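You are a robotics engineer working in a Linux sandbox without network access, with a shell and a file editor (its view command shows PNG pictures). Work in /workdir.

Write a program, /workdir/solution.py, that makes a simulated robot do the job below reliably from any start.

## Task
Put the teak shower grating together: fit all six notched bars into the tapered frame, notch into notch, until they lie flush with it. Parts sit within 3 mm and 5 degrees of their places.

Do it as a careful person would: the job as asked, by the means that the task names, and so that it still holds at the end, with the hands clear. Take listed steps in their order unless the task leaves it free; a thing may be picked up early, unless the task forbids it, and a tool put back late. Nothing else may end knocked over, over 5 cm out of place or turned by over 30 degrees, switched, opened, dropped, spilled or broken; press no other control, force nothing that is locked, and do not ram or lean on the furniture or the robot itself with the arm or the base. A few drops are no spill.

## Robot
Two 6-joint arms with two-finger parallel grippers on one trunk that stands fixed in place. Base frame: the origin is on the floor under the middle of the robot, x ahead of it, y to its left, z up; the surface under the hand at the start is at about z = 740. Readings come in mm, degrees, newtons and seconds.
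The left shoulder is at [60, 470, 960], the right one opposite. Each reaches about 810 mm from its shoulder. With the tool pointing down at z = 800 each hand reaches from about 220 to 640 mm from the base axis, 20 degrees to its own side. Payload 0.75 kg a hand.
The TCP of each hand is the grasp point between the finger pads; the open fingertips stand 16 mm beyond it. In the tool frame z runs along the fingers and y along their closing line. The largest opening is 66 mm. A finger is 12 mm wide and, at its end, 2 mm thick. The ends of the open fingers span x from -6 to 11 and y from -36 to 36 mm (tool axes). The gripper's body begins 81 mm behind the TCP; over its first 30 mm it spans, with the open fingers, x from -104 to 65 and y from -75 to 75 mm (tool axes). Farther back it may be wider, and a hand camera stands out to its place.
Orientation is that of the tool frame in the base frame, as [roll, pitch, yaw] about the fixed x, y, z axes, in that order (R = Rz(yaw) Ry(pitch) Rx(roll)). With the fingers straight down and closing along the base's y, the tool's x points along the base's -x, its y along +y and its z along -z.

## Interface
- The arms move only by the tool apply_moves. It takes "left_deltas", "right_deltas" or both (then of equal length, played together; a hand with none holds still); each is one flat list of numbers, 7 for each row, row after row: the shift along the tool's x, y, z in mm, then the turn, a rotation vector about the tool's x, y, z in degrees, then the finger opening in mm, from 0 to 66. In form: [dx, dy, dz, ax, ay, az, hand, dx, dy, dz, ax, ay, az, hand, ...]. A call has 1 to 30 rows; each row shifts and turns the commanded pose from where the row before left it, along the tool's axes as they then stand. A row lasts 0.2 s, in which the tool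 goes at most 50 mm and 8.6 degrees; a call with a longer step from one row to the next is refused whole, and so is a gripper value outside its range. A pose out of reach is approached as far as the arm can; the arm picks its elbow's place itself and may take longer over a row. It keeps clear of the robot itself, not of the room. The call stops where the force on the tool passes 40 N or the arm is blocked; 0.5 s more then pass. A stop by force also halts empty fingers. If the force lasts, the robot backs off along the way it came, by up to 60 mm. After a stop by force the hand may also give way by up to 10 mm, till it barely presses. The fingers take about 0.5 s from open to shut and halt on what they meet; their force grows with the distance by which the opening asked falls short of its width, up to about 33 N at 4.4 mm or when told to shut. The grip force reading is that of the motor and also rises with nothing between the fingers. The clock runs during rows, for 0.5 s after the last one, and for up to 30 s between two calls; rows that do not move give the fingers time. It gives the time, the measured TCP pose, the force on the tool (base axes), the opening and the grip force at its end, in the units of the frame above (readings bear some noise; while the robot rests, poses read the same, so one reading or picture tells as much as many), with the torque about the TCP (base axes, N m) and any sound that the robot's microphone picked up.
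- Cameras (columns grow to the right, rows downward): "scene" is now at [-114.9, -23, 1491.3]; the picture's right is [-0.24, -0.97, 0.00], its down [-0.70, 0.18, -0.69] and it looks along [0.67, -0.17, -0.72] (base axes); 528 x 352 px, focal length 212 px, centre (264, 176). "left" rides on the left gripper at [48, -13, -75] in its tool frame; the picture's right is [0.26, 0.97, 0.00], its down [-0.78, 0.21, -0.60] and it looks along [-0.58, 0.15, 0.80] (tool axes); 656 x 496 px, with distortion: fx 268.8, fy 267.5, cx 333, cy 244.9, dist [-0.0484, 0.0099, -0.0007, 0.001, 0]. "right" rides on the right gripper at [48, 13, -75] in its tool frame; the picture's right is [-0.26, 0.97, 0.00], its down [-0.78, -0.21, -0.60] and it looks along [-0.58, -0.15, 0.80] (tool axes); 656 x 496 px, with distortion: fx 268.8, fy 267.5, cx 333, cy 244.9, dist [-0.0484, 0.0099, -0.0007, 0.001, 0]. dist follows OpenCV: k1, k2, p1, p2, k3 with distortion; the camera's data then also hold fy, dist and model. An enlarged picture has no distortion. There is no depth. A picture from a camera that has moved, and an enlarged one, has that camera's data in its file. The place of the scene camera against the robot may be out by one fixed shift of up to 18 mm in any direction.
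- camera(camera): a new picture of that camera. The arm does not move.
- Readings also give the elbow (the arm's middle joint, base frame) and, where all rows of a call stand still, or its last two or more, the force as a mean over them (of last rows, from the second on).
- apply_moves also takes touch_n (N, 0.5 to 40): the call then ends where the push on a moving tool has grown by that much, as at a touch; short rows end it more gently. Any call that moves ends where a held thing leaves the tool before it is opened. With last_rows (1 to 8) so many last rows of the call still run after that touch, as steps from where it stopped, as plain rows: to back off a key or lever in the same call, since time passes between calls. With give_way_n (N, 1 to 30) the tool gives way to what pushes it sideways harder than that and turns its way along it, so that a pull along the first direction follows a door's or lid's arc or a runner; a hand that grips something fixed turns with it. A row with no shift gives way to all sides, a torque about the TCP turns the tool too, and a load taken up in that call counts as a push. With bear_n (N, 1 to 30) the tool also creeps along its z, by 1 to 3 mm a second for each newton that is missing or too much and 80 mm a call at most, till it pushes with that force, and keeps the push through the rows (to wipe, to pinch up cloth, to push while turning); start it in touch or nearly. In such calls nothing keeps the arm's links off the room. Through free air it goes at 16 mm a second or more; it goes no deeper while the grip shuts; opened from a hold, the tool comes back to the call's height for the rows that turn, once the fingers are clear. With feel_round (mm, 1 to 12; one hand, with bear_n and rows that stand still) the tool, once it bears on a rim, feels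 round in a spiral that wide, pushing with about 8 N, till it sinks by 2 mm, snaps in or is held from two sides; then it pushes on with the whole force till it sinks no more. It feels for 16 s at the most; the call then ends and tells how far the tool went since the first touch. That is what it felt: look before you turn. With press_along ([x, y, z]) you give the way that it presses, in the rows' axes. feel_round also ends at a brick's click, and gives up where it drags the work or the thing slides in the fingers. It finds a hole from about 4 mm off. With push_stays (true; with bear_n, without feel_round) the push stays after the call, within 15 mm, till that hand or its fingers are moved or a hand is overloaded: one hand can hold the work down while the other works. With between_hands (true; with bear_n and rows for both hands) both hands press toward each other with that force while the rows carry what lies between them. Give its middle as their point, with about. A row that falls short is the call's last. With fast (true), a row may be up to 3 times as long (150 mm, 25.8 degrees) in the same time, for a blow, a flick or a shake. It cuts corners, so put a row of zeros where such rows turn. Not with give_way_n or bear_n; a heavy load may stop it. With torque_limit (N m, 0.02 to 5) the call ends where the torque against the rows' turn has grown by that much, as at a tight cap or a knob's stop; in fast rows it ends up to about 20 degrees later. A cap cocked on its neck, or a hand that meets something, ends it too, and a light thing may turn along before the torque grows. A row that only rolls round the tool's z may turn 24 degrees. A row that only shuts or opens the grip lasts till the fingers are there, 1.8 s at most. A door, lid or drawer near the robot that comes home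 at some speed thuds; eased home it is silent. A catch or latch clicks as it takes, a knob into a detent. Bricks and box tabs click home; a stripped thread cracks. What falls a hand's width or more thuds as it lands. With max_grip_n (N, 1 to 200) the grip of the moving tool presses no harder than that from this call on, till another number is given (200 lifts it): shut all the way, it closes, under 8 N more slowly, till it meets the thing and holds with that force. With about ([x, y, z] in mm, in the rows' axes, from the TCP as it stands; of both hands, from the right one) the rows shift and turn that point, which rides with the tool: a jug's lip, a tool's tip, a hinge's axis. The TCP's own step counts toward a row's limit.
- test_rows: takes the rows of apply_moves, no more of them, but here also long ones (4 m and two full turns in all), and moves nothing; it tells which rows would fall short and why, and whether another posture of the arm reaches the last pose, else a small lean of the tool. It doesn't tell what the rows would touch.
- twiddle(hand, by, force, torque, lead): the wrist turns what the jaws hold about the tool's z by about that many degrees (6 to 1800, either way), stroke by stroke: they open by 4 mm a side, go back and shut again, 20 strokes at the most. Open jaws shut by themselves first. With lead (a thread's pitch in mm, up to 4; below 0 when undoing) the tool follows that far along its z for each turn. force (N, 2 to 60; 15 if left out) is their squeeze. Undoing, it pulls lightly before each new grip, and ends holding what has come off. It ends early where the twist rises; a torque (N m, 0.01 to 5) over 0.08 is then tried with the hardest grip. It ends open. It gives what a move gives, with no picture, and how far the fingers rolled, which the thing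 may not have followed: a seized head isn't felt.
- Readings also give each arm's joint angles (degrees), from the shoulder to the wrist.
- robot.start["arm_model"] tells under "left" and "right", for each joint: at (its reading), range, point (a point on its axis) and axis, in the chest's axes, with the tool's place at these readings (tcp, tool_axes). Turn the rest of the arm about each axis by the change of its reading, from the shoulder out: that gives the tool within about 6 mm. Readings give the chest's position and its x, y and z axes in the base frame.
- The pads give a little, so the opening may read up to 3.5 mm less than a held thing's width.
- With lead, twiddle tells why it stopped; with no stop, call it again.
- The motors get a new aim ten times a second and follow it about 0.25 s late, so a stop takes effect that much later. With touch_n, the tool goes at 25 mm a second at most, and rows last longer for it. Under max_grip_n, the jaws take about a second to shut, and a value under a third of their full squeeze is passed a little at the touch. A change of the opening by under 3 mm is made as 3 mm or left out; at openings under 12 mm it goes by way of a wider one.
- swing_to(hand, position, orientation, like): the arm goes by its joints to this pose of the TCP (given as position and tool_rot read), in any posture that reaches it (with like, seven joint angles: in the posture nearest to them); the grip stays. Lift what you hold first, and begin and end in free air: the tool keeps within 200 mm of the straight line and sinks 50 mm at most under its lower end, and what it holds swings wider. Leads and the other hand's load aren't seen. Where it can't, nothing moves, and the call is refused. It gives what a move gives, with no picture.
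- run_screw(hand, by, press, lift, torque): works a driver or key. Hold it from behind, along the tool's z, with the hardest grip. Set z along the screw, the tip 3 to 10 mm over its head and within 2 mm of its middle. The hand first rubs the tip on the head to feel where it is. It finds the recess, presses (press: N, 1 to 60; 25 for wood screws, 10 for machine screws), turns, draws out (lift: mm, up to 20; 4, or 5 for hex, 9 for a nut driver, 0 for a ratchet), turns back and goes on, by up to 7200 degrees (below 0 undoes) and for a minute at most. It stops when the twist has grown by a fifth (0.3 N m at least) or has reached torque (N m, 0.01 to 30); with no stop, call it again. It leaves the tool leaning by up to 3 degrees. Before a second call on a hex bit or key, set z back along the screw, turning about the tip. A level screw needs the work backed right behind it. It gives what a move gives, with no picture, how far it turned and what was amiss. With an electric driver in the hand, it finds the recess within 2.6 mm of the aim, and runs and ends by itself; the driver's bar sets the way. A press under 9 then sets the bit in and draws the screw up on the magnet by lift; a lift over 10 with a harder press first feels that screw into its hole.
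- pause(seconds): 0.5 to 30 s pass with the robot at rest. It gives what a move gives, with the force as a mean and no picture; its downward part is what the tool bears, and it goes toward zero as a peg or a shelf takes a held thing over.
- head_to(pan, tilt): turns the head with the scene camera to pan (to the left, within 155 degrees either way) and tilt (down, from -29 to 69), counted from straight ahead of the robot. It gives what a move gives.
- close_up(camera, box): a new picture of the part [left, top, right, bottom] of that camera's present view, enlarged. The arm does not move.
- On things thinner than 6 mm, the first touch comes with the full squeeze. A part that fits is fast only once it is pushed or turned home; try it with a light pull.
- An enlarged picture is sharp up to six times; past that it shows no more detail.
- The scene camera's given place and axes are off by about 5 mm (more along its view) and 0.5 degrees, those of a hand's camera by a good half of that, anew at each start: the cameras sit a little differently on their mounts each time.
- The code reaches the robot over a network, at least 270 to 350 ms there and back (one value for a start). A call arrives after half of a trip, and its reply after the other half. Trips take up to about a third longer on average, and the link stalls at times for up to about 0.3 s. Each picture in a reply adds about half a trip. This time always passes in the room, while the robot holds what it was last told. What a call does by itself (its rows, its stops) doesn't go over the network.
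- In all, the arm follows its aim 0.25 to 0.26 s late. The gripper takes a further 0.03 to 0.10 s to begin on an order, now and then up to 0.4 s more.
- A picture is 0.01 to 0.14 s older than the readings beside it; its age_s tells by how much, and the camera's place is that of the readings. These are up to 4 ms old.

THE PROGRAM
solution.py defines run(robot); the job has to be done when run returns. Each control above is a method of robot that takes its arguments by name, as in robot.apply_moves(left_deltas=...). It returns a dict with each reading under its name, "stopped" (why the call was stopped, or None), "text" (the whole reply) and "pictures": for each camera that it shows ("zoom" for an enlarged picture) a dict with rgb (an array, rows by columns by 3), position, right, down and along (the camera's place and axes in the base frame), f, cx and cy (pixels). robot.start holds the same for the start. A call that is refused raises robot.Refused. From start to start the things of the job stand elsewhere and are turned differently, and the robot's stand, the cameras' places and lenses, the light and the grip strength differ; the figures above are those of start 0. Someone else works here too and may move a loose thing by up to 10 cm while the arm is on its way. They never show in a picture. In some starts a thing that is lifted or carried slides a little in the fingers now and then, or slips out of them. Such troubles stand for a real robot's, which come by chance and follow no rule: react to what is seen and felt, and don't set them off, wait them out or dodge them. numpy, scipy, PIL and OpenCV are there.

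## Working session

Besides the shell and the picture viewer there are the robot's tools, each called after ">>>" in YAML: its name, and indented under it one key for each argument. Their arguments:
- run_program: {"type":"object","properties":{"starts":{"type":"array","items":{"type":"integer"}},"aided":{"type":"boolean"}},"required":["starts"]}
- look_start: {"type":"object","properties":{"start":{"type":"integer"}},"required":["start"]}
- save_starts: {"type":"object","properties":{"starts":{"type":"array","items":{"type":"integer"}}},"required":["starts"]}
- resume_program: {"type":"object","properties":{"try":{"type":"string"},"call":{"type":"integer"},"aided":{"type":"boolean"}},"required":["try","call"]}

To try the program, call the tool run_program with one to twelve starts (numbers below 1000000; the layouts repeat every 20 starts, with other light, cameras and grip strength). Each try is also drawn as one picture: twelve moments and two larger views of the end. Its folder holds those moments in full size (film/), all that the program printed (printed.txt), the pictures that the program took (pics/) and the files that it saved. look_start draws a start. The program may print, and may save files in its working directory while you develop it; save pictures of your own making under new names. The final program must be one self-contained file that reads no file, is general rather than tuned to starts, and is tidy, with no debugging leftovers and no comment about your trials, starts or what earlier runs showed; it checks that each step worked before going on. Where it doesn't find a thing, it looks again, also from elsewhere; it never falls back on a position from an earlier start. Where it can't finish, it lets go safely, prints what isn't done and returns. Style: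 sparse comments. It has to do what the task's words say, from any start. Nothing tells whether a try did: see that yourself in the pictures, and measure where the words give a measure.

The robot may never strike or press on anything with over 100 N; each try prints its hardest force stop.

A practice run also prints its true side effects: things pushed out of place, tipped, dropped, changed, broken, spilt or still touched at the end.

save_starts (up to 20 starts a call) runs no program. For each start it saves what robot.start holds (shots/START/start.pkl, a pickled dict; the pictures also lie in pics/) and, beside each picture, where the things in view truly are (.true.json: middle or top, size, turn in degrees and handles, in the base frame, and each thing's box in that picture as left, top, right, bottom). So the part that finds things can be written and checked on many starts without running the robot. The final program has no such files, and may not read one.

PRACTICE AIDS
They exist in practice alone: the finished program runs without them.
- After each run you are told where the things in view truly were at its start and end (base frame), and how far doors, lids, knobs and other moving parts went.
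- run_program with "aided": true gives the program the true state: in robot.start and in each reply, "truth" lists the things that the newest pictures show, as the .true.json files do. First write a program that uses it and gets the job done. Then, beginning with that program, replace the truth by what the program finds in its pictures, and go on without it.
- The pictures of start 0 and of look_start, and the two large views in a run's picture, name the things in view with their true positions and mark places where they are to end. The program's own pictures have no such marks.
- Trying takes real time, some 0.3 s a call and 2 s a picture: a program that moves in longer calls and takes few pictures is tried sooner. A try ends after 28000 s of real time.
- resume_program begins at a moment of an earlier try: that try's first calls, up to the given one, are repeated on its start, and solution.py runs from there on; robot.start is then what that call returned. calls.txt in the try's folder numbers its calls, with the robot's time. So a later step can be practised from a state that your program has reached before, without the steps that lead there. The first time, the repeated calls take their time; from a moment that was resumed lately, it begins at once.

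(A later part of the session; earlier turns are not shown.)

View /workdir/tmp/m0.png

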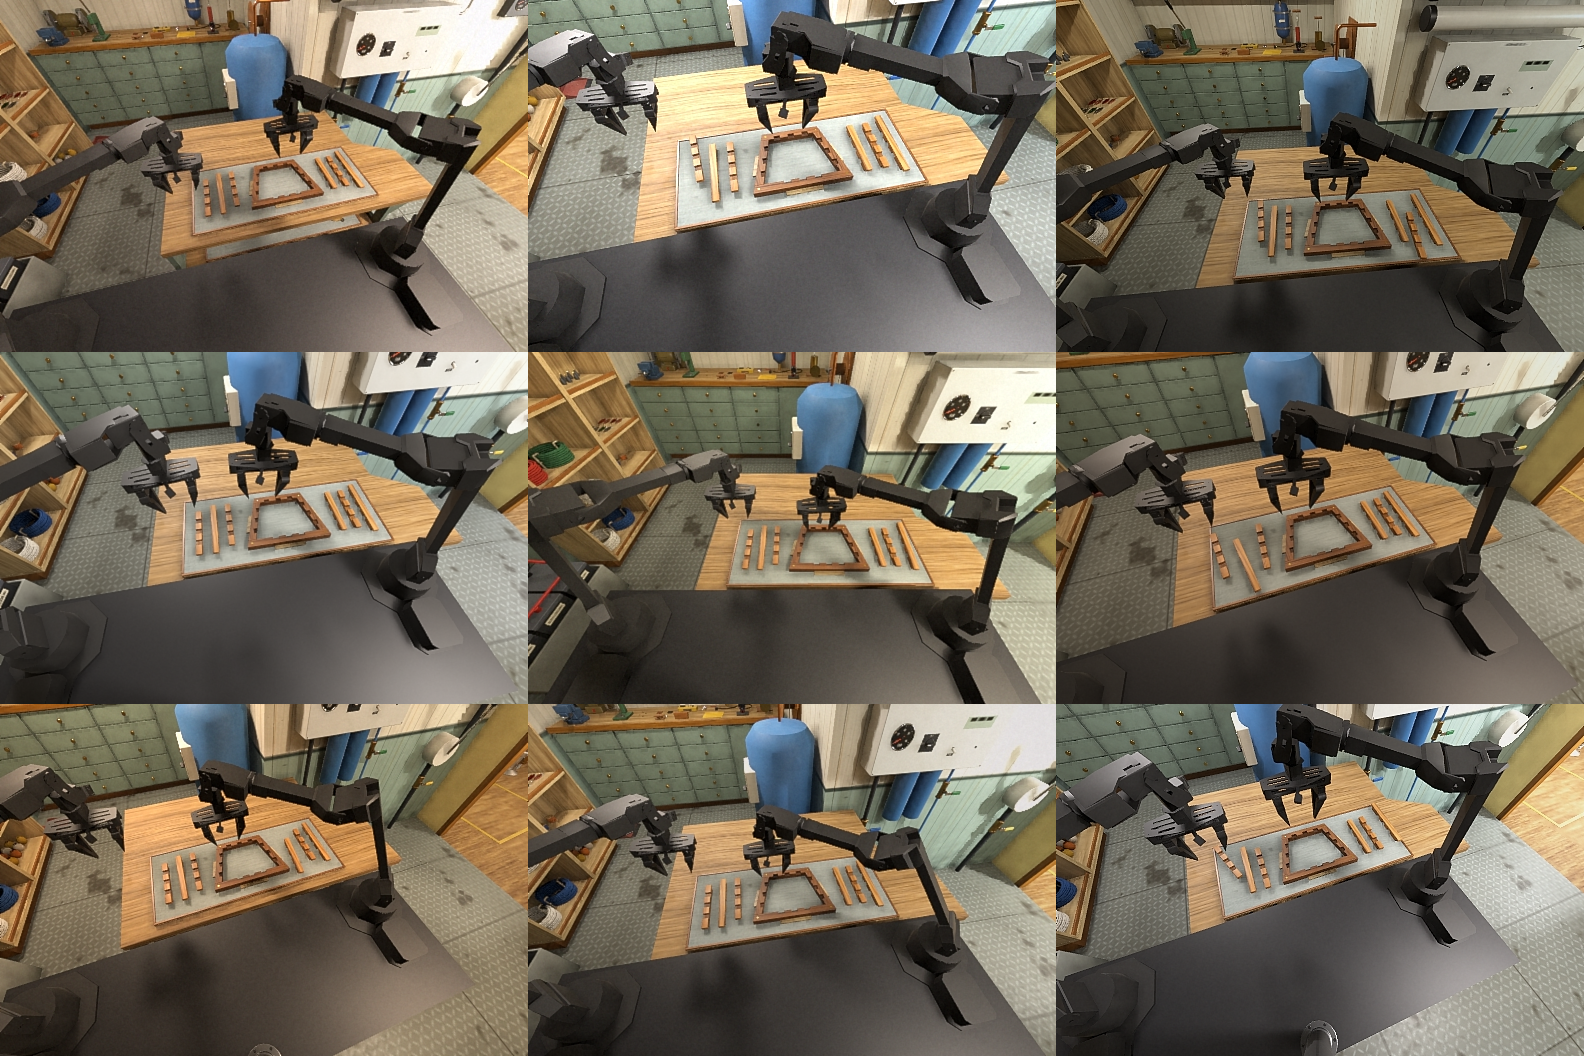

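View /workdir/tmp/m1.png

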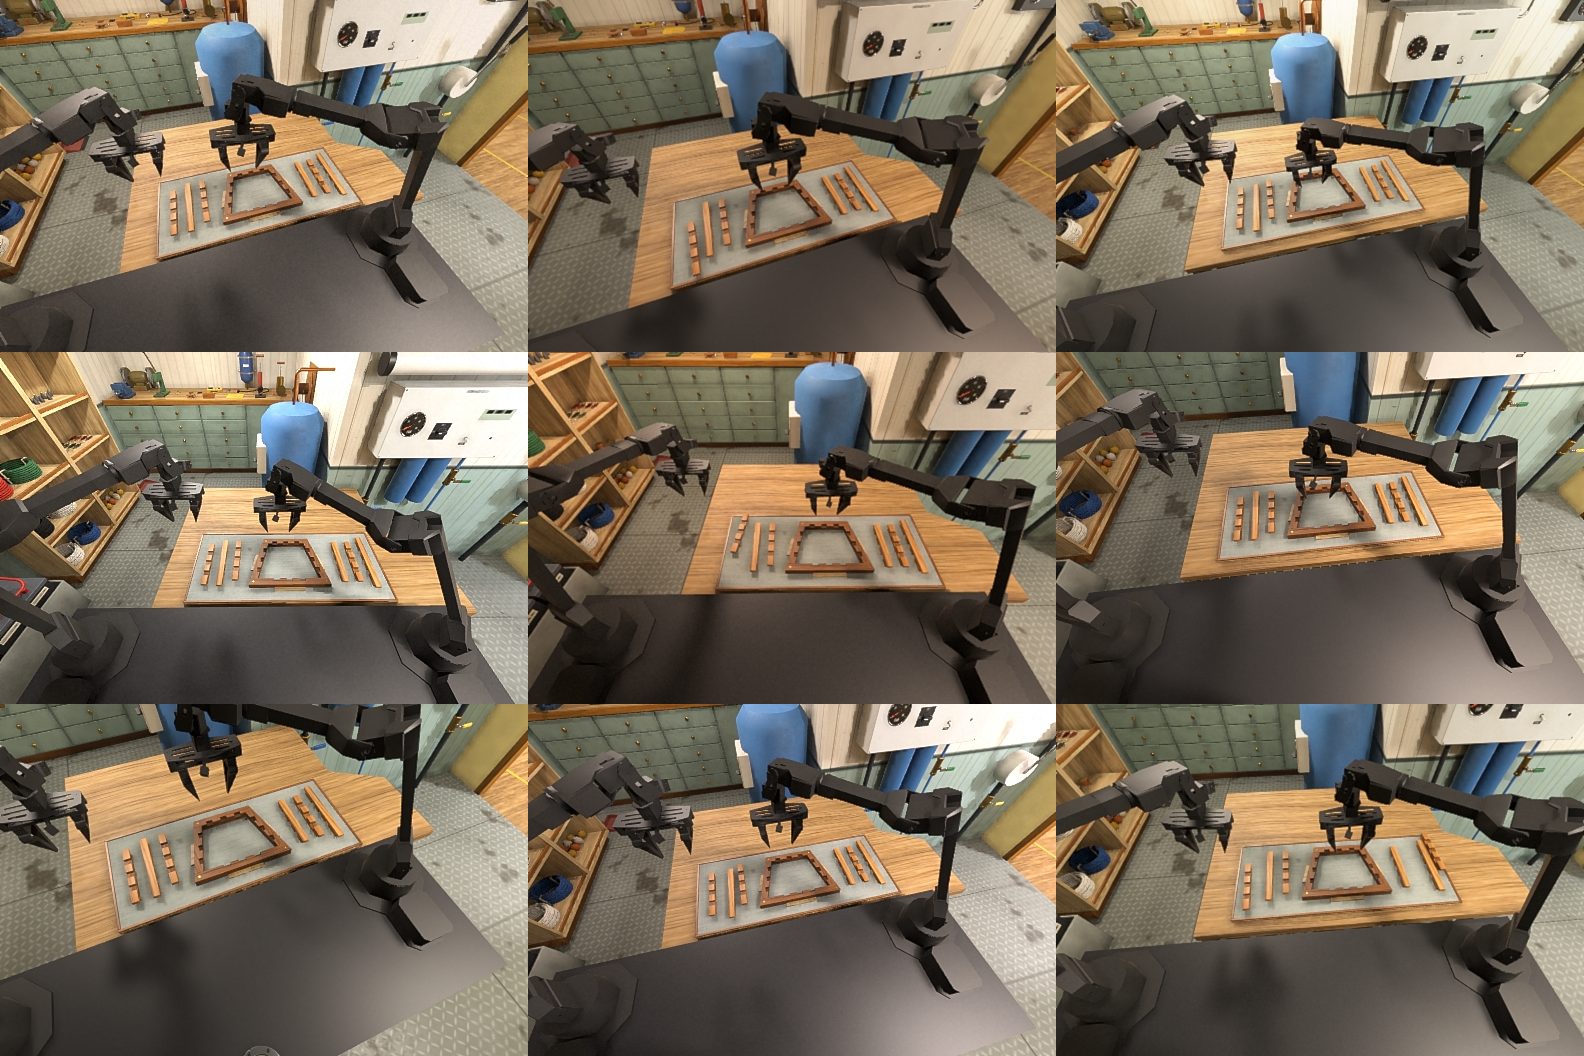

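```bash
cd /workdir; cat > solution.py <<'EOF'
import numpy as np, pickle, cv2
from scipy.spatial.transform import Rotation as Rot

def pose(r, h):
    return np.array(r[h+'_position'], float), Rot.from_euler('xyz', r[h+'_tool_rot'], degrees=True).as_matrix()

def down(yaw, pitch=0):
    return Rot.from_euler('z', yaw, degrees=True).as_matrix() @ Rot.from_euler('y', pitch, degrees=True).as_matrix() @ np.diag([-1., 1, -1])

LOG = []
def rows(p0, R0, p1, R1, g, step=40, ang=8):
    rv = Rot.from_matrix(R0.T @ R1).as_rotvec()
    n = int(max(1, np.ceil(np.linalg.norm(p1-p0)/step), np.ceil(np.degrees(np.linalg.norm(rv))/ang)))
    out = []; R = R0
    for i in range(n):
        out += list(R.T @ (p1-p0)/n) + list(np.degrees(rv)/n) + [g]
        R = R @ Rot.from_rotvec(rv/n).as_matrix()
    return [float(x) for x in out]

def run(robot):
    r = robot.start
    print(r.get('truth'))
    cmd = {h: pose(r, h) for h in ('left', 'right')}
    def go(h, p, R, g=66):
        p = np.array(p, float)
        r = robot.apply_moves(**{h+'_deltas': rows(*cmd[h], p, R, g)})
        cmd[h] = (p, R)
        q, Q = pose(r, h)
        print(h, 'err', (q-p).round(1), np.degrees(Rot.from_matrix(Q @ R.T).as_rotvec()).round(2), r['stopped'], r['time_s'], list(r['pictures']), r[h+'_ft_force'])
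        LOG.append(r)
        return r
    def zoom(c, box):
        r = robot.close_up(camera=c, box=box)
        print({k: (v if k != 'rgb' else v.shape) for k, v in r['pictures']['zoom'].items()}, r.keys())
        LOG.append(r)
    r = go('right', [505, -250, 930], down(0, 30))
    print(r['text'])
    zoom('right', [164, 120, 492, 368])
    r = go('right', [470, -250, 860], down(0, 30))
    zoom('right', [164, 0, 492, 248])
    r = go('right', [440, -530, 880], down(0, 10))
    zoom('right', [164, 0, 492, 248])
    r = go('right', [505, -440, 830], down(-90, 0))
    zoom('right', [164, 60, 492, 308])
    r = go('right', [505, -400, 830], down(-90, -20))
    zoom('right', [164, 60, 492, 308])
    r = go('left', [440, 25, 880], down(0, 10))
    zoom('left', [164, 0, 492, 248])
    r = go('left', [505, 200, 830], down(-90, 0))
    zoom('left', [164, 60, 492, 308])
    zoom('scene', [190, 130, 390, 250])
    pickle.dump(LOG, open('log.pkl', 'wb'))
EOF
```

```text
(no output)
```

>>> run_program:
  starts: [0]
  aided: true

```text
start 0: the program ran to its end; ended at 20 s after 15 calls; force stops 0; side effects: none; picture: runs/003_start0/film.png
truly, at the start (base frame, mm): notched teak bearer middle [495.0, 85.0, 763.0], turned -90.0 degrees; notched teak bearer middle [505.0, -530.0, 763.0], turned -90.0 degrees; notched teak bearer middle [515.0, -35.0, 763.0], turned -90.0 degrees; long teak cross slat middle [505.0, -590.0, 763.0], turned 0.0 degrees; medium teak cross slat middle [505.0, 25.0, 763.0], turned 180.0 degrees; short teak cross slat middle [505.0, -470.0, 763.0], turned 180.0 degrees; teak grating frame middle [505.0, -250.0, 765.0], turned -90.0 degrees; grating work board middle [505.0, -250.0, 750.0], turned -90.0 degrees
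truly, at the end (base frame, mm): notched teak bearer middle [495.0, 85.0, 763.0], turned -90.0 degrees; notched teak bearer middle [505.0, -530.0, 763.0], turned -90.0 degrees; notched teak bearer middle [515.0, -35.0, 763.0], turned -90.0 degrees; long teak cross slat middle [505.0, -590.0, 763.0], turned 0.0 degrees; medium teak cross slat middle [505.0, 25.0, 763.0], turned 180.0 degrees; short teak cross slat middle [505.0, -470.0, 763.0], turned 180.0 degrees; teak grating frame middle [505.0, -250.0, 765.0], turned -90.0 degrees; grating work board middle [505.0, -250.0, 750.0], turned -90.0 degrees; lamp hood middle [417.0, -539.0, 533.0], turned -65.0 degrees; lamp work board middle [500.0, -250.0, 516.0], turned -90.0 degrees
2.1   5.5 -10.5] [ 1.08  1.4  -0.3 ] None 6.6 [] [4.5, 0.3, -0.8]
{'position': array([ 404.9, -513.4,  952. ]), 'right': array([ 0.2573,  0.9658, -0.0335]), 'down': array([ 0.8766, -0.2186,  0.4287]), 'along': array([ 0.4067, -0.1397, -0.9028]), 'f': 513.1, 'cx': 339.3, 'cy': 494.0, 'age_s': 0.035, 'rgb': (502, 656, 3)} dict_keys(['stopped', 'text', '1.91 times; it has an f, cx and cy of its own', 'truth', 'pictures'])
right err [-1.7  0.9  1.6] [0.7 0.4 0.2] None 10.3 [] [-2.5, -0.9, 0.8]
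{'position': array([ 516.4, -391.2,  906.3]), 'right': array([ 0.967 , -0.2545, -0.0087]), 'down': array([-0.2006, -0.7825,  0.5894]), 'along': array([-0.1568, -0.5683, -0.8077]), 'f': 518.7, 'cx': 339.1, 'cy': 374.0, 'age_s': 0.024, 'rgb': (502, 656, 3)} dict_keys(['stopped', 'text', '1.93 times; it has an f, cx and cy of its own', 'truth', 'pictures'])
right err [0.1 1.2 2.3] [ 1.   -0.19 -0.13] None 12.2 [] [-3.3, -0.5, 0.5]
{'position': array([ 517.7, -328.5,  886.5]), 'right': array([ 0.9662, -0.2417,  0.0896]), 'down': array([-0.2096, -0.5348,  0.8186]), 'along': array([-0.1499, -0.8097, -0.5674]), 'f': 518.7, 'cx': 339.1, 'cy': 374.0, 'age_s': 0.029, 'rgb': (502, 656, 3)} dict_keys(['stopped', 'text', '1.93 times; it has an f, cx and cy of its own', 'truth', 'pictures'])
left err [-9.7 10.7 18. ] [-0.3  -1.3  -0.45] None 14.7 [] [-2.2, 1.7, -0.1]
{'position': array([393. ,  23.7, 979.9]), 'right': array([-0.2443,  0.9691,  0.0328]), 'down': array([0.8584, 0.2005, 0.472 ]), 'along': array([ 0.4508,  0.1435, -0.881 ]), 'f': 513.1, 'cx': 339.3, 'cy': 494.0, 'age_s': 0.015, 'rgb': (502, 656, 3)} dict_keys(['stopped', 'text', '1.91 times; it has an f, cx and cy of its own', 'truth', 'pictures'])
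left err [-13.9   9.2   1.6] [ 0.6  0.9 -0.1] None 18.6 [] [4.1, -2.5, -0.8]
{'position': array([478.5, 256.8, 907.4]), 'right': array([ 0.9671,  0.254 , -0.012 ]), 'down': array([ 0.2125, -0.7817,  0.5862]), 'along': array([ 0.1395, -0.5696, -0.8101]), 'f': 518.7, 'cx': 339.1, 'cy': 374.0, 'age_s': 0.027, 'rgb': (502, 656, 3)} dict_keys(['stopped', 'text', '1.93 times; it has an f, cx and cy of its own', 'truth', 'pictures'])
{'position': array([-114.9,  -23. , 1491.3]), 'right': array([-0.2423, -0.9702,  0.    ]), 'down': array([-0.7034,  0.1757, -0.6888]), 'along': array([ 0.6682, -0.1669, -0.725 ]), 'f': 559.3, 'cx': 195.4, 'cy': 139.0, 'age_s': 0.029, 'rgb': (352, 528, 3)} dict_keys(['stopped', 'text', '2.64 times; it has an f, cx and cy of its own', 'truth', 'pictures'])
```

```bash
cd /workdir; ls runs/003_start0 runs/003_start0/*/; cat runs/003_start0/calls.txt | cut -c1-200; cut -c1-400 runs/003_start0/printed.txt | head -40
```

```text
runs/003_start0:
calls.txt
film
film.png
log.pkl
pics
printed.txt
solution.py

runs/003_start0/film/:
00_0s.png
01_0s.png
02_7s.png
03_7s.png
04_7s.png
05_12s.png
06_12s.png
07_19s.png
08_19s.png
09_19s.png
10_20s.png
11_20s.png

runs/003_start0/pics/:
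000_left.json
000_left.png
000_right.json
000_right.png
000_scene.json
000_scene.png
002_zoom.json
002_zoom.png
004_zoom.json
004_zoom.png
007_zoom.json
007_zoom.png
009_zoom.json
009_zoom.png
012_zoom.json
012_zoom.png
014_zoom.json
014_zoom.png
017_zoom.json
017_zoom.png
018_zoom.json
018_zoom.png
1 2.0 s apply_moves
2 2.3 s close_up
3 3.7 s apply_moves
4 4.0 s close_up
5 6.6 s apply_moves
6 6.9 s close_up
7 10.3 s apply_moves
8 10.6 s close_up
9 12.2 s apply_moves
10 12.5 s close_up
11 14.7 s apply_moves
12 15.0 s close_up
13 18.6 s apply_moves
14 18.9 s close_up
15 19.3 s close_up
[{'name': 'notched teak bearer', 'centre': [495.0, 85.0, 763.0], 'size': [22.0, 201.0, 22.0], 'yaw': -90.0, 'tilt': 0, 'foot_top_z': [752.0, 774.0]}, {'name': 'notched teak bearer', 'centre': [505.0, -530.0, 763.0], 'size': [22.0, 201.0, 22.0], 'yaw': -90.0, 'tilt': 0, 'foot_top_z': [752.0, 774.0]}, {'name': 'notched teak bearer', 'centre': [515.0, -35.0, 763.0], 'size': [22.0, 201.0, 22.0], 'yaw'
right err [ 6.4  8.1 -5.5] [ 1.5  -2.9  -0.61] None 2.0 [] [-9.5, -2.6, -4.4]
time_s: 2.0
left_position: [336.3, 111.6, 1020.2]
left_tool_rot: [179.5, -0.4, 180.0]
left_ft_force: [0.5, -1.7, 0.3]
left_moment: [0.06, 0.04, 0.04]
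left_finger_gap: 65.9
left_grip_force: 0.0
left_joint angles: [52.3, 19.2, 0.0, 71.6, 0.1, 89.9, 52.2]
left_elbow: [155.0, 348.1, 1223.9]
right_position: [511.4, -241.9, 924.5]
right_tool_rot: [178.3, -27.1, -179.8]
right_ft_force: [-9.5, -2.6, -4.4]
right_moment: [0.55, -1.31, -0.33]
right_finger_gap: 65.9
right_grip_force: 0.0
right_joint angles: [22.3, 59.7, 0.0, 22.2, 13.6, 122.1, 27.3]
right_elbow: [327.1, -359.9, 1060.0]
right joints allow a turn about the tool's z of: [0.0, 0.0]
chest position: [0.0, 0.1, 959.9]
chest axes: [[1.0, 0.0, 0.0], [0.0, 1.0, 0.0], [0.0, 0.0, 1.0]]
head pan, tilt: [-14.0, 46.5]
{'position': array([ 502.6, -230.9, 1014.5]), 'right': array([ 0.2398,  0.967 , -0.086 ]), 'down': array([ 0.9585, -0.2218,  0.1794]), 'along': array([ 0.1544, -0.1255, -0.98  ]), 'f': 523.1, 'cx': 338.9, 'cy': 252.1, 'age_s': 0.022, 'rgb': (502, 656, 3)} dict_keys(['stopped', 'text', '1.95 times; it has an f, cx and cy of its own', 'truth', 'pictures'])
right err [  1.4   0.5 -13.2] [-0.25  1.5  -0.35] None 3.7 [] [5.3, 2.7, -0.6]
{'position': array([ 467. , -236.7,  933.6]), 'right': array([ 0.2257,  0.964 , -0.1405]), 'down': array([ 0.9717, -0.2125,  0.1026]), 'along': array([ 0.0691, -0.1598, -0.9847]), 'f': 513.1, 'cx': 339.3, 'cy': 494.0, 'age_s': 0.04, 'rgb': (502, 656, 3)} dict_keys(['stopped', 'text', '1.91 times; it has an f, cx and cy of its own', 'truth', 'pictures'])
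right err [ -2.1   5.5 -10.5] [ 1.08  1.4  -0.3 ] None 6.6 [] [4.5, 0.3, -0.8]
{'position': array([ 404.9, -513.4,  952. ]), 'right': array([ 0.2573,  0.9658, -0.0335]), 'down': array([ 0.8766, -0.2186,  0.4287]), 'along': array([ 0.4067, -0.1397, -0.9028]), 'f': 513.1, 'cx': 339.3, 'cy': 494.0, 'age_s': 0.035, 'rgb': (502, 656, 3)} dict_keys(['stopped', 'text', '1.91 times; it has an f, cx and cy of its own', 'truth', 'pictures'])
right err [-1.7  0.9  1.6] [0.7 0.4 0.2] None 10.3 [] [-2.5, -0.9, 0.8]
{'position': array([ 516.4, -391.2,  906.3]), 'right': array([ 0.967 , -0.2545, -0.0087]), 'down': array([-0.2006, -0.7825,  0.5894]), 'along': array([-0.1568, -0.5683, -0.8077]), 'f': 518.7, 'cx': 339.1, 'cy': 374.0, 'age_s': 0.024, 'rgb': (502, 656, 3)} dict_keys(['stopped', 'text', '1.93 times; it has an f, cx and cy of its own', 'truth', 'pictures'])
right err [0.1 1.2 2.3] [ 1.   -0.19 -0.13] None 12.2 [] [-3.3, -0.5, 0.5]
{'position': array([ 517.7, -328.5,  886.5]), 'right': array([ 0.9662, -0.2417,  0.0896]), 'down': array([-0.2096, -0.5348,  0.8186]), 'along': array([-0.1499, -0.8097, -0.5674]), 'f': 518.7, 'cx': 339.1, 'cy': 374.0, 'age_s': 0.029, 'rgb': (502, 656, 3)} dict_keys(['stopped', 'text', '1.93 times; it has an f, cx and cy of its own', 'truth', 'pictures'])
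left err [-9.7 10.7 18. ] [-0.3  -1.3  -0.45] None 14.7 [] [-2.2, 1.7, -0.1]
{'position': array([393. ,  23.7, 979.9]), 'right': array([-0.2443,  0.9691,  0.0328]), 'down': array([0.8584, 0.2005, 0.472 ]), 'along': array([ 0.4508,  0.1435, -0.881 ]), 'f': 513.1, 'cx': 339.3, 'cy': 494.0, 'age_s': 0.015, 'rgb': (502, 656, 3)} dict_keys(['stopped', 'text', '1.91 times; it has an f, cx and cy of its own', 'truth', 'pictures'])
left err [-13.9   9.2   1.6] [ 0.6  0.9 -0.1] None 18.6 [] [4.1, -2.5, -0.8]
{'position': array([478.5, 256.8, 907.4]), 'right': array([ 0.9671,  0.254 , -0.012 ]), 'down': array([ 0.2125, -0.7817,  0.5862]), 'along': array([ 0.1395, -0.5696, -0.8101]), 'f': 518.7, 'cx': 339.1, 'cy': 374.0, 'age_s': 0.027, 'rgb': (502, 656, 3)} dict_keys(['stopped', 'text', '1.93 times; it has an f, cx and cy of its own', 'truth', 'pictures'])
{'position': array([-114.9,  -23. , 1491.3]), 'right': array([-0.2423, -0.9702,  0.    ]), 'down': array([-0.7034,  0.1757, -0.6888]), 'along': array([ 0.6682, -0.1669, -0.725 ]), 'f': 559.3, 'cx': 195.4, 'cy': 139.0, 'age_s': 0.029, 'rgb': (352, 528, 3)} dict_keys(['stopped', 'text', '2.64 times; it has an f, cx and cy of its own', 'truth', 'pictures'])
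```

View /workdir/runs/003_start0/film.png

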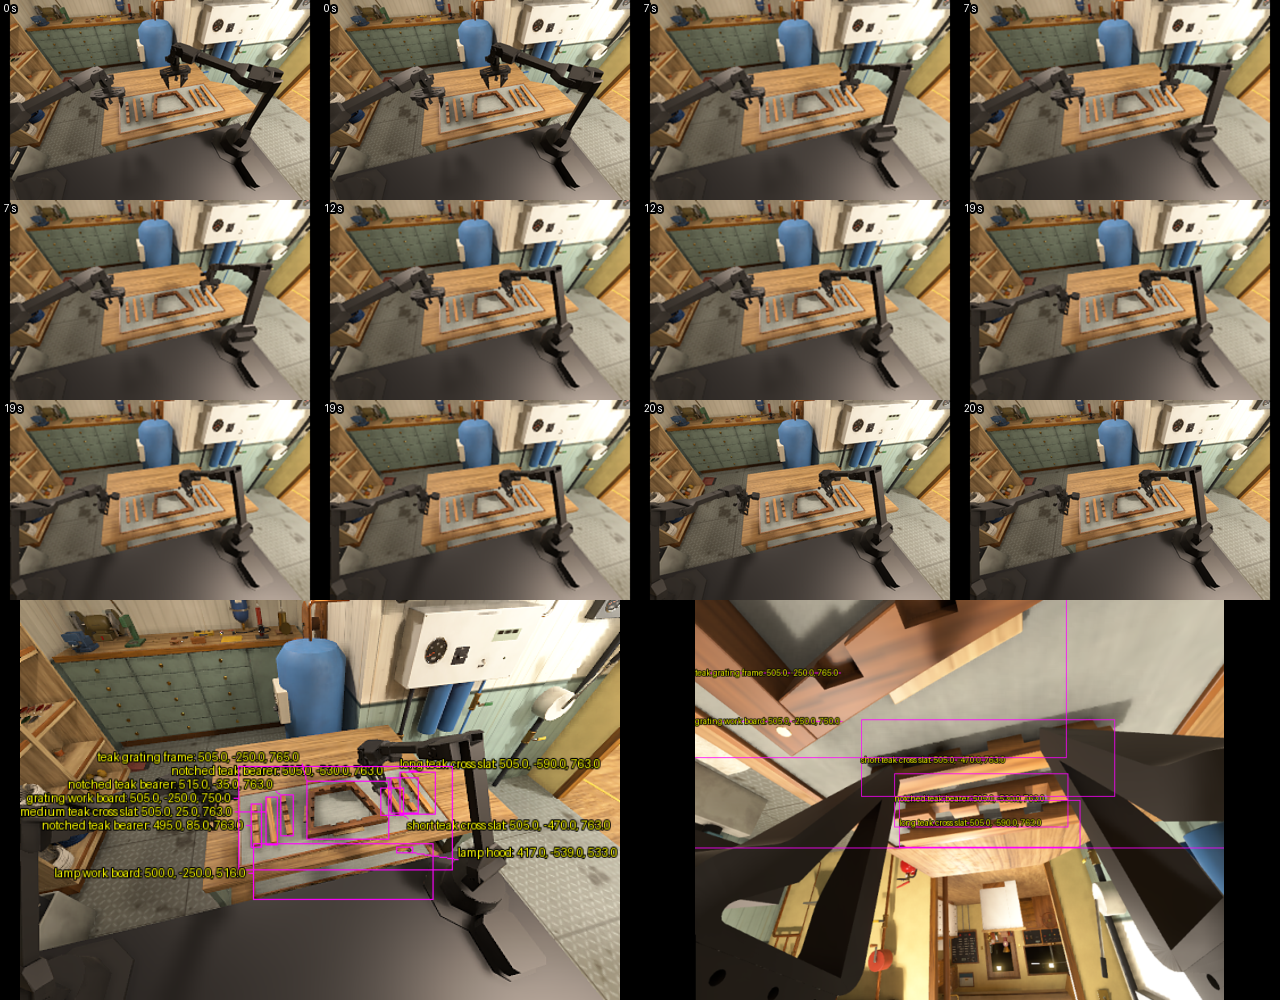

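```bash
cd /workdir; python3 -c "
import cv2,numpy as np
n=['002','004','007','009','012','014','017','018']
ims=[cv2.resize(cv2.imread(f'runs/003_start0/pics/{s}_zoom.png'),(656,502)) for s in n]
cv2.imwrite('tmp/a.png',np.vstack([np.hstack(ims[0:2]),np.hstack(ims[2:4])]))
cv2.imwrite('tmp/b.png',np.vstack([np.hstack(ims[4:6]),np.hstack(ims[6:8])]))
"
```

```text
(no output)
```

View /workdir/tmp/a.png

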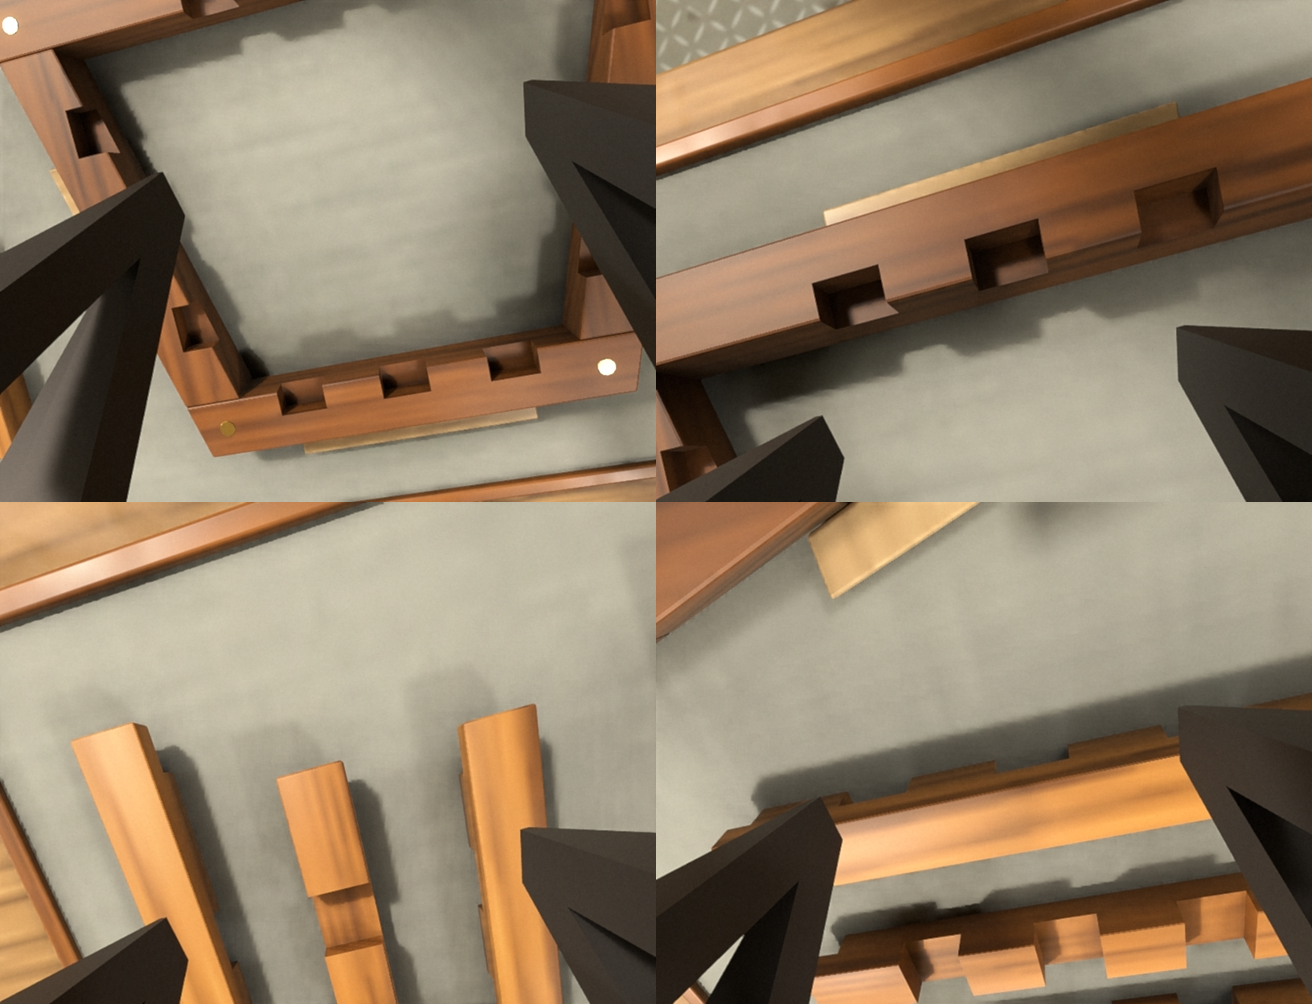

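View /workdir/tmp/b.png

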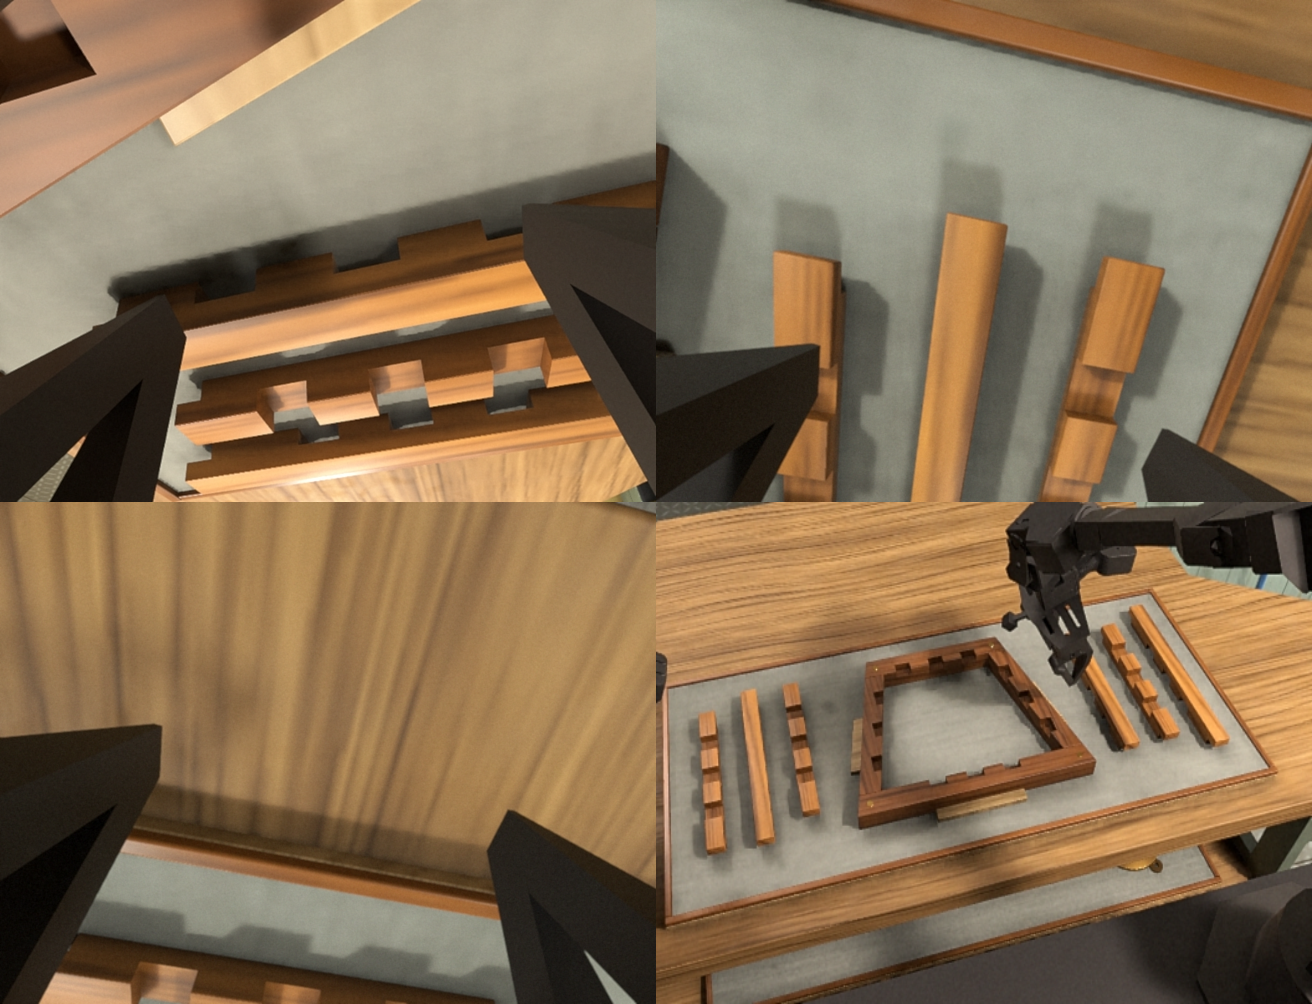

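```bash
cd /workdir; python3 - <<'EOF'
s=open('solution.py').read()
i=s.index("    r = go('right', [505, -250, 930]")
s=s[:i].replace("print({k: (v if k != 'rgb' else v.shape) for k, v in r['pictures']['zoom'].items()}, r.keys())","pass").replace("print(r.get('truth'))","")+'''
    def cam(c):
        r = robot.camera(camera=c); LOG.append(r)
    def quad(c):
        cam(c)
        zoom(c, [110, 0, 350, 181]); zoom(c, [310, 0, 550, 181]); zoom(c, [110, 150, 350, 331]); zoom(c, [310, 150, 550, 331])
    go('left', [400, 200, 1000], down(0, 0))
    go('right', [490, -250, 930], down(0, 10)); quad('right')
    go('right', [530, -250, 900], down(0, 0)); quad('right')
    go('right', [505, -300, 900], down(-90, 0)); quad('right')
    go('right', [505, -210, 900], down(90, 0)); quad('right')
    go('right', [505, -480, 860], down(90, 0)); cam('right')
    go('right', [505, -520, 900], down(0, 0)); quad('right')
    go('right', [505, -490, 860], down(-90, 0)); quad('right')
    go('right', [350, -500, 950], down(0, 0))
    go('left', [505, 25, 900], down(0, 0)); quad('left')
    go('left', [505, 80, 860], down(-90, 0)); quad('left')
    go('left', [350, 400, 950], down(0, 0))
    zoom('scene', [245, 155, 333, 214])
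    zoom('scene', [180, 165, 268, 224])
    zoom('scene', [300, 140, 388, 199])
    pickle.dump(LOG, open('log.pkl', 'wb'))
'''
open('solution.py','w').write(s)
EOF
```

```text
(no output)
```

>>> run_program:
  starts: [0]
  aided: true

```text
start 0: the program ran to its end; ended at 54 s after 56 calls; force stops 0; side effects: none; picture: runs/004_start0/film.png
truly, at the start (base frame, mm): notched teak bearer middle [495.0, 85.0, 763.0], turned -90.0 degrees; notched teak bearer middle [505.0, -530.0, 763.0], turned -90.0 degrees; notched teak bearer middle [515.0, -35.0, 763.0], turned -90.0 degrees; long teak cross slat middle [505.0, -590.0, 763.0], turned 0.0 degrees; medium teak cross slat middle [505.0, 25.0, 763.0], turned 180.0 degrees; short teak cross slat middle [505.0, -470.0, 763.0], turned 180.0 degrees; teak grating frame middle [505.0, -250.0, 765.0], turned -90.0 degrees; grating work board middle [505.0, -250.0, 750.0], turned -90.0 degrees
truly, at the end (base frame, mm): notched teak bearer middle [495.0, 85.0, 763.0], turned -90.0 degrees; notched teak bearer middle [505.0, -530.0, 763.0], turned -90.0 degrees; notched teak bearer middle [515.0, -35.0, 763.0], turned -90.0 degrees; long teak cross slat middle [505.0, -590.0, 763.0], turned 0.0 degrees; medium teak cross slat middle [505.0, 25.0, 763.0], turned 180.0 degrees; short teak cross slat middle [505.0, -470.0, 763.0], turned 180.0 degrees; teak grating frame middle [505.0, -250.0, 765.0], turned -90.0 degrees; grating work board middle [505.0, -250.0, 750.0], turned -90.0 degrees; lamp hood middle [417.0, -539.0, 533.0], turned -65.0 degrees
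left err [ -0.6  -2.1 -10.4] [ 0.8   1.2  -0.01] None 1.3 [] [3.9, -2.1, 0.1]
right err [-2.8  1.2  3.4] [ 0.1  -0.4  -0.02] None 3.1 [] [-3.4, -1.6, -0.6]
right err [-2.1  3.1  6.9] [0.7 0.  0.1] None 6.7 [] [0.4, 0.7, 1.9]
right err [ -0.7   1.1 -13.5] [-0.31  1.9   0.69] None 12.3 [] [4.2, 0.8, -1.6]
right err [ 0.3 -0.7  3. ] [ 0.3 -0.3 -0.5] None 20.1 [] [-3.7, -2.8, -0.4]
right err [ 1.9  4.8 -9.3] [0.5  1.3  0.01] None 24.7 [] [2.9, 0.9, -0.1]
right err [ -3.2   2.7 -15.3] [1.09 2.01 0.78] None 28.4 [] [2.4, 0.5, -1.2]
right err [2.4 0.9 4.4] [ 0.7 -0.5  0.3] None 34.0 [] [0.3, -0.6, 1.9]
right err [ 2.2  1.5 -4.7] [ 0.8  0.5 -0.1] None 39.6 [] [2.9, 0.2, 0.0]
left err [-23.5  41.5  26.7] [-0.4 -0.1 -0.1] None 41.6 [] [-1.6, 1.4, 0.3]
left err [-27.9  41.2   6.6] [1.1  1.6  0.22] None 47.2 [] [4.8, -5.2, 0.0]
left err [-20.7  38.7  18.7] [-0.8   0.21 -0.8 ] None 52.8 [] [3.1, -0.1, -0.2]
```

```bash
cd /workdir; ls runs/004_start0/pics/*.png | xargs -n1 basename | tr '\n' ' '; cat > tmp/mont.py <<'EOF'
import cv2,numpy as np,sys
def mont(files,out,cols=2,size=(656,496),label=True):
    ims=[]
    for f in files:
        im=cv2.imread(f) if isinstance(f,str) else f
        im=cv2.resize(im,size,interpolation=cv2.INTER_AREA) if (im.shape[1],im.shape[0])!=size else im.copy()
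        if label and isinstance(f,str): cv2.putText(im,f.split('/')[-1],(4,14),0,0.5,(0,255,0),1)
        ims.append(im)
    while len(ims)%cols: ims.append(np.zeros_like(ims[0]))
    cv2.imwrite(out,np.vstack([np.hstack(ims[i:i+cols]) for i in range(0,len(ims),cols)]))
if __name__=='__main__':
    mont(sys.argv[3:],sys.argv[1],int(sys.argv[2]))
EOF
python3 tmp/mont.py tmp/a.png 3 $(ls runs/004_start0/pics/*_right.png runs/004_start0/pics/*_left.png | grep -v 000_)
```

```text
000_left.png 000_right.png 000_scene.png 003_right.png 004_zoom.png 005_zoom.png 006_zoom.png 007_zoom.png 010_right.png 011_zoom.png 012_zoom.png 013_zoom.png 014_zoom.png 017_right.png 018_zoom.png 019_zoom.png 020_zoom.png 021_zoom.png 024_right.png 025_zoom.png 026_zoom.png 027_zoom.png 028_zoom.png 030_right.png 033_right.png 034_zoom.png 035_zoom.png 036_zoom.png 037_zoom.png 040_right.png 041_zoom.png 042_zoom.png 043_zoom.png 044_zoom.png 048_left.png 049_zoom.png 050_zoom.png 051_zoom.png 052_zoom.png 055_left.png 056_zoom.png 057_zoom.png 058_zoom.png 059_zoom.png 062_zoom.png 063_zoom.png 064_zoom.png 
```

View /workdir/tmp/a.png

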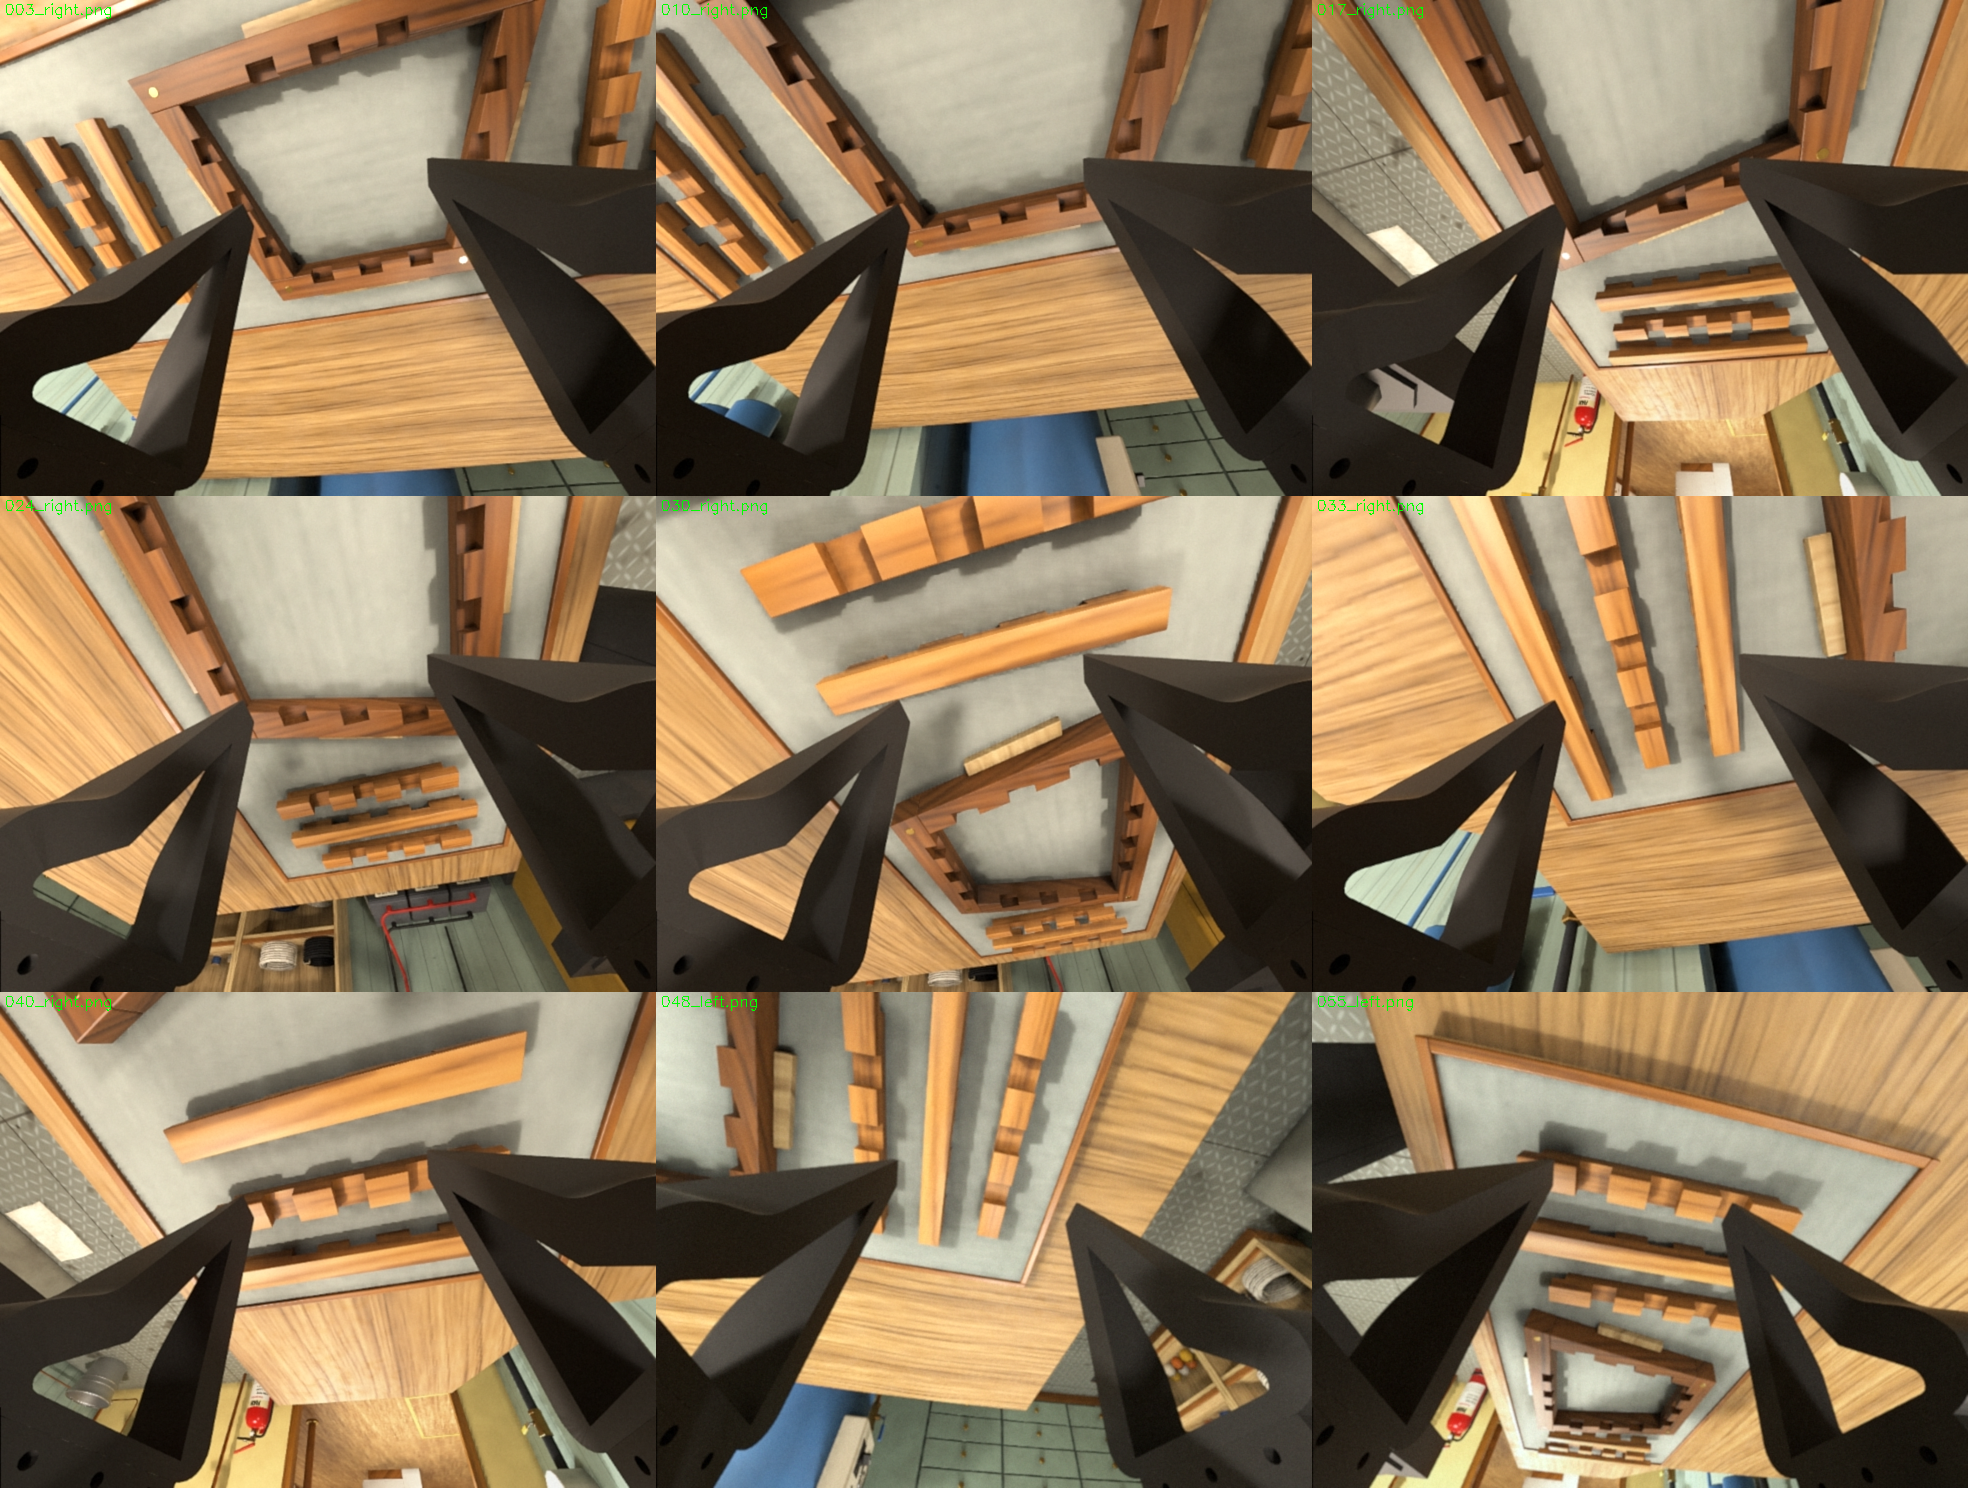

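```bash
cd /workdir; python3 -c "
import sys; sys.path.insert(0,'tmp')
from mont import mont
mont([f'runs/004_start0/pics/{n}_zoom.png' for n in ('062','063','064')],'tmp/a.png',2,(950,634))
mont([f'runs/004_start0/pics/{n}_zoom.png' for n in ('004','005','006','007')],'tmp/b.png',2,(656,496))
"
```

```text
(no output)
```

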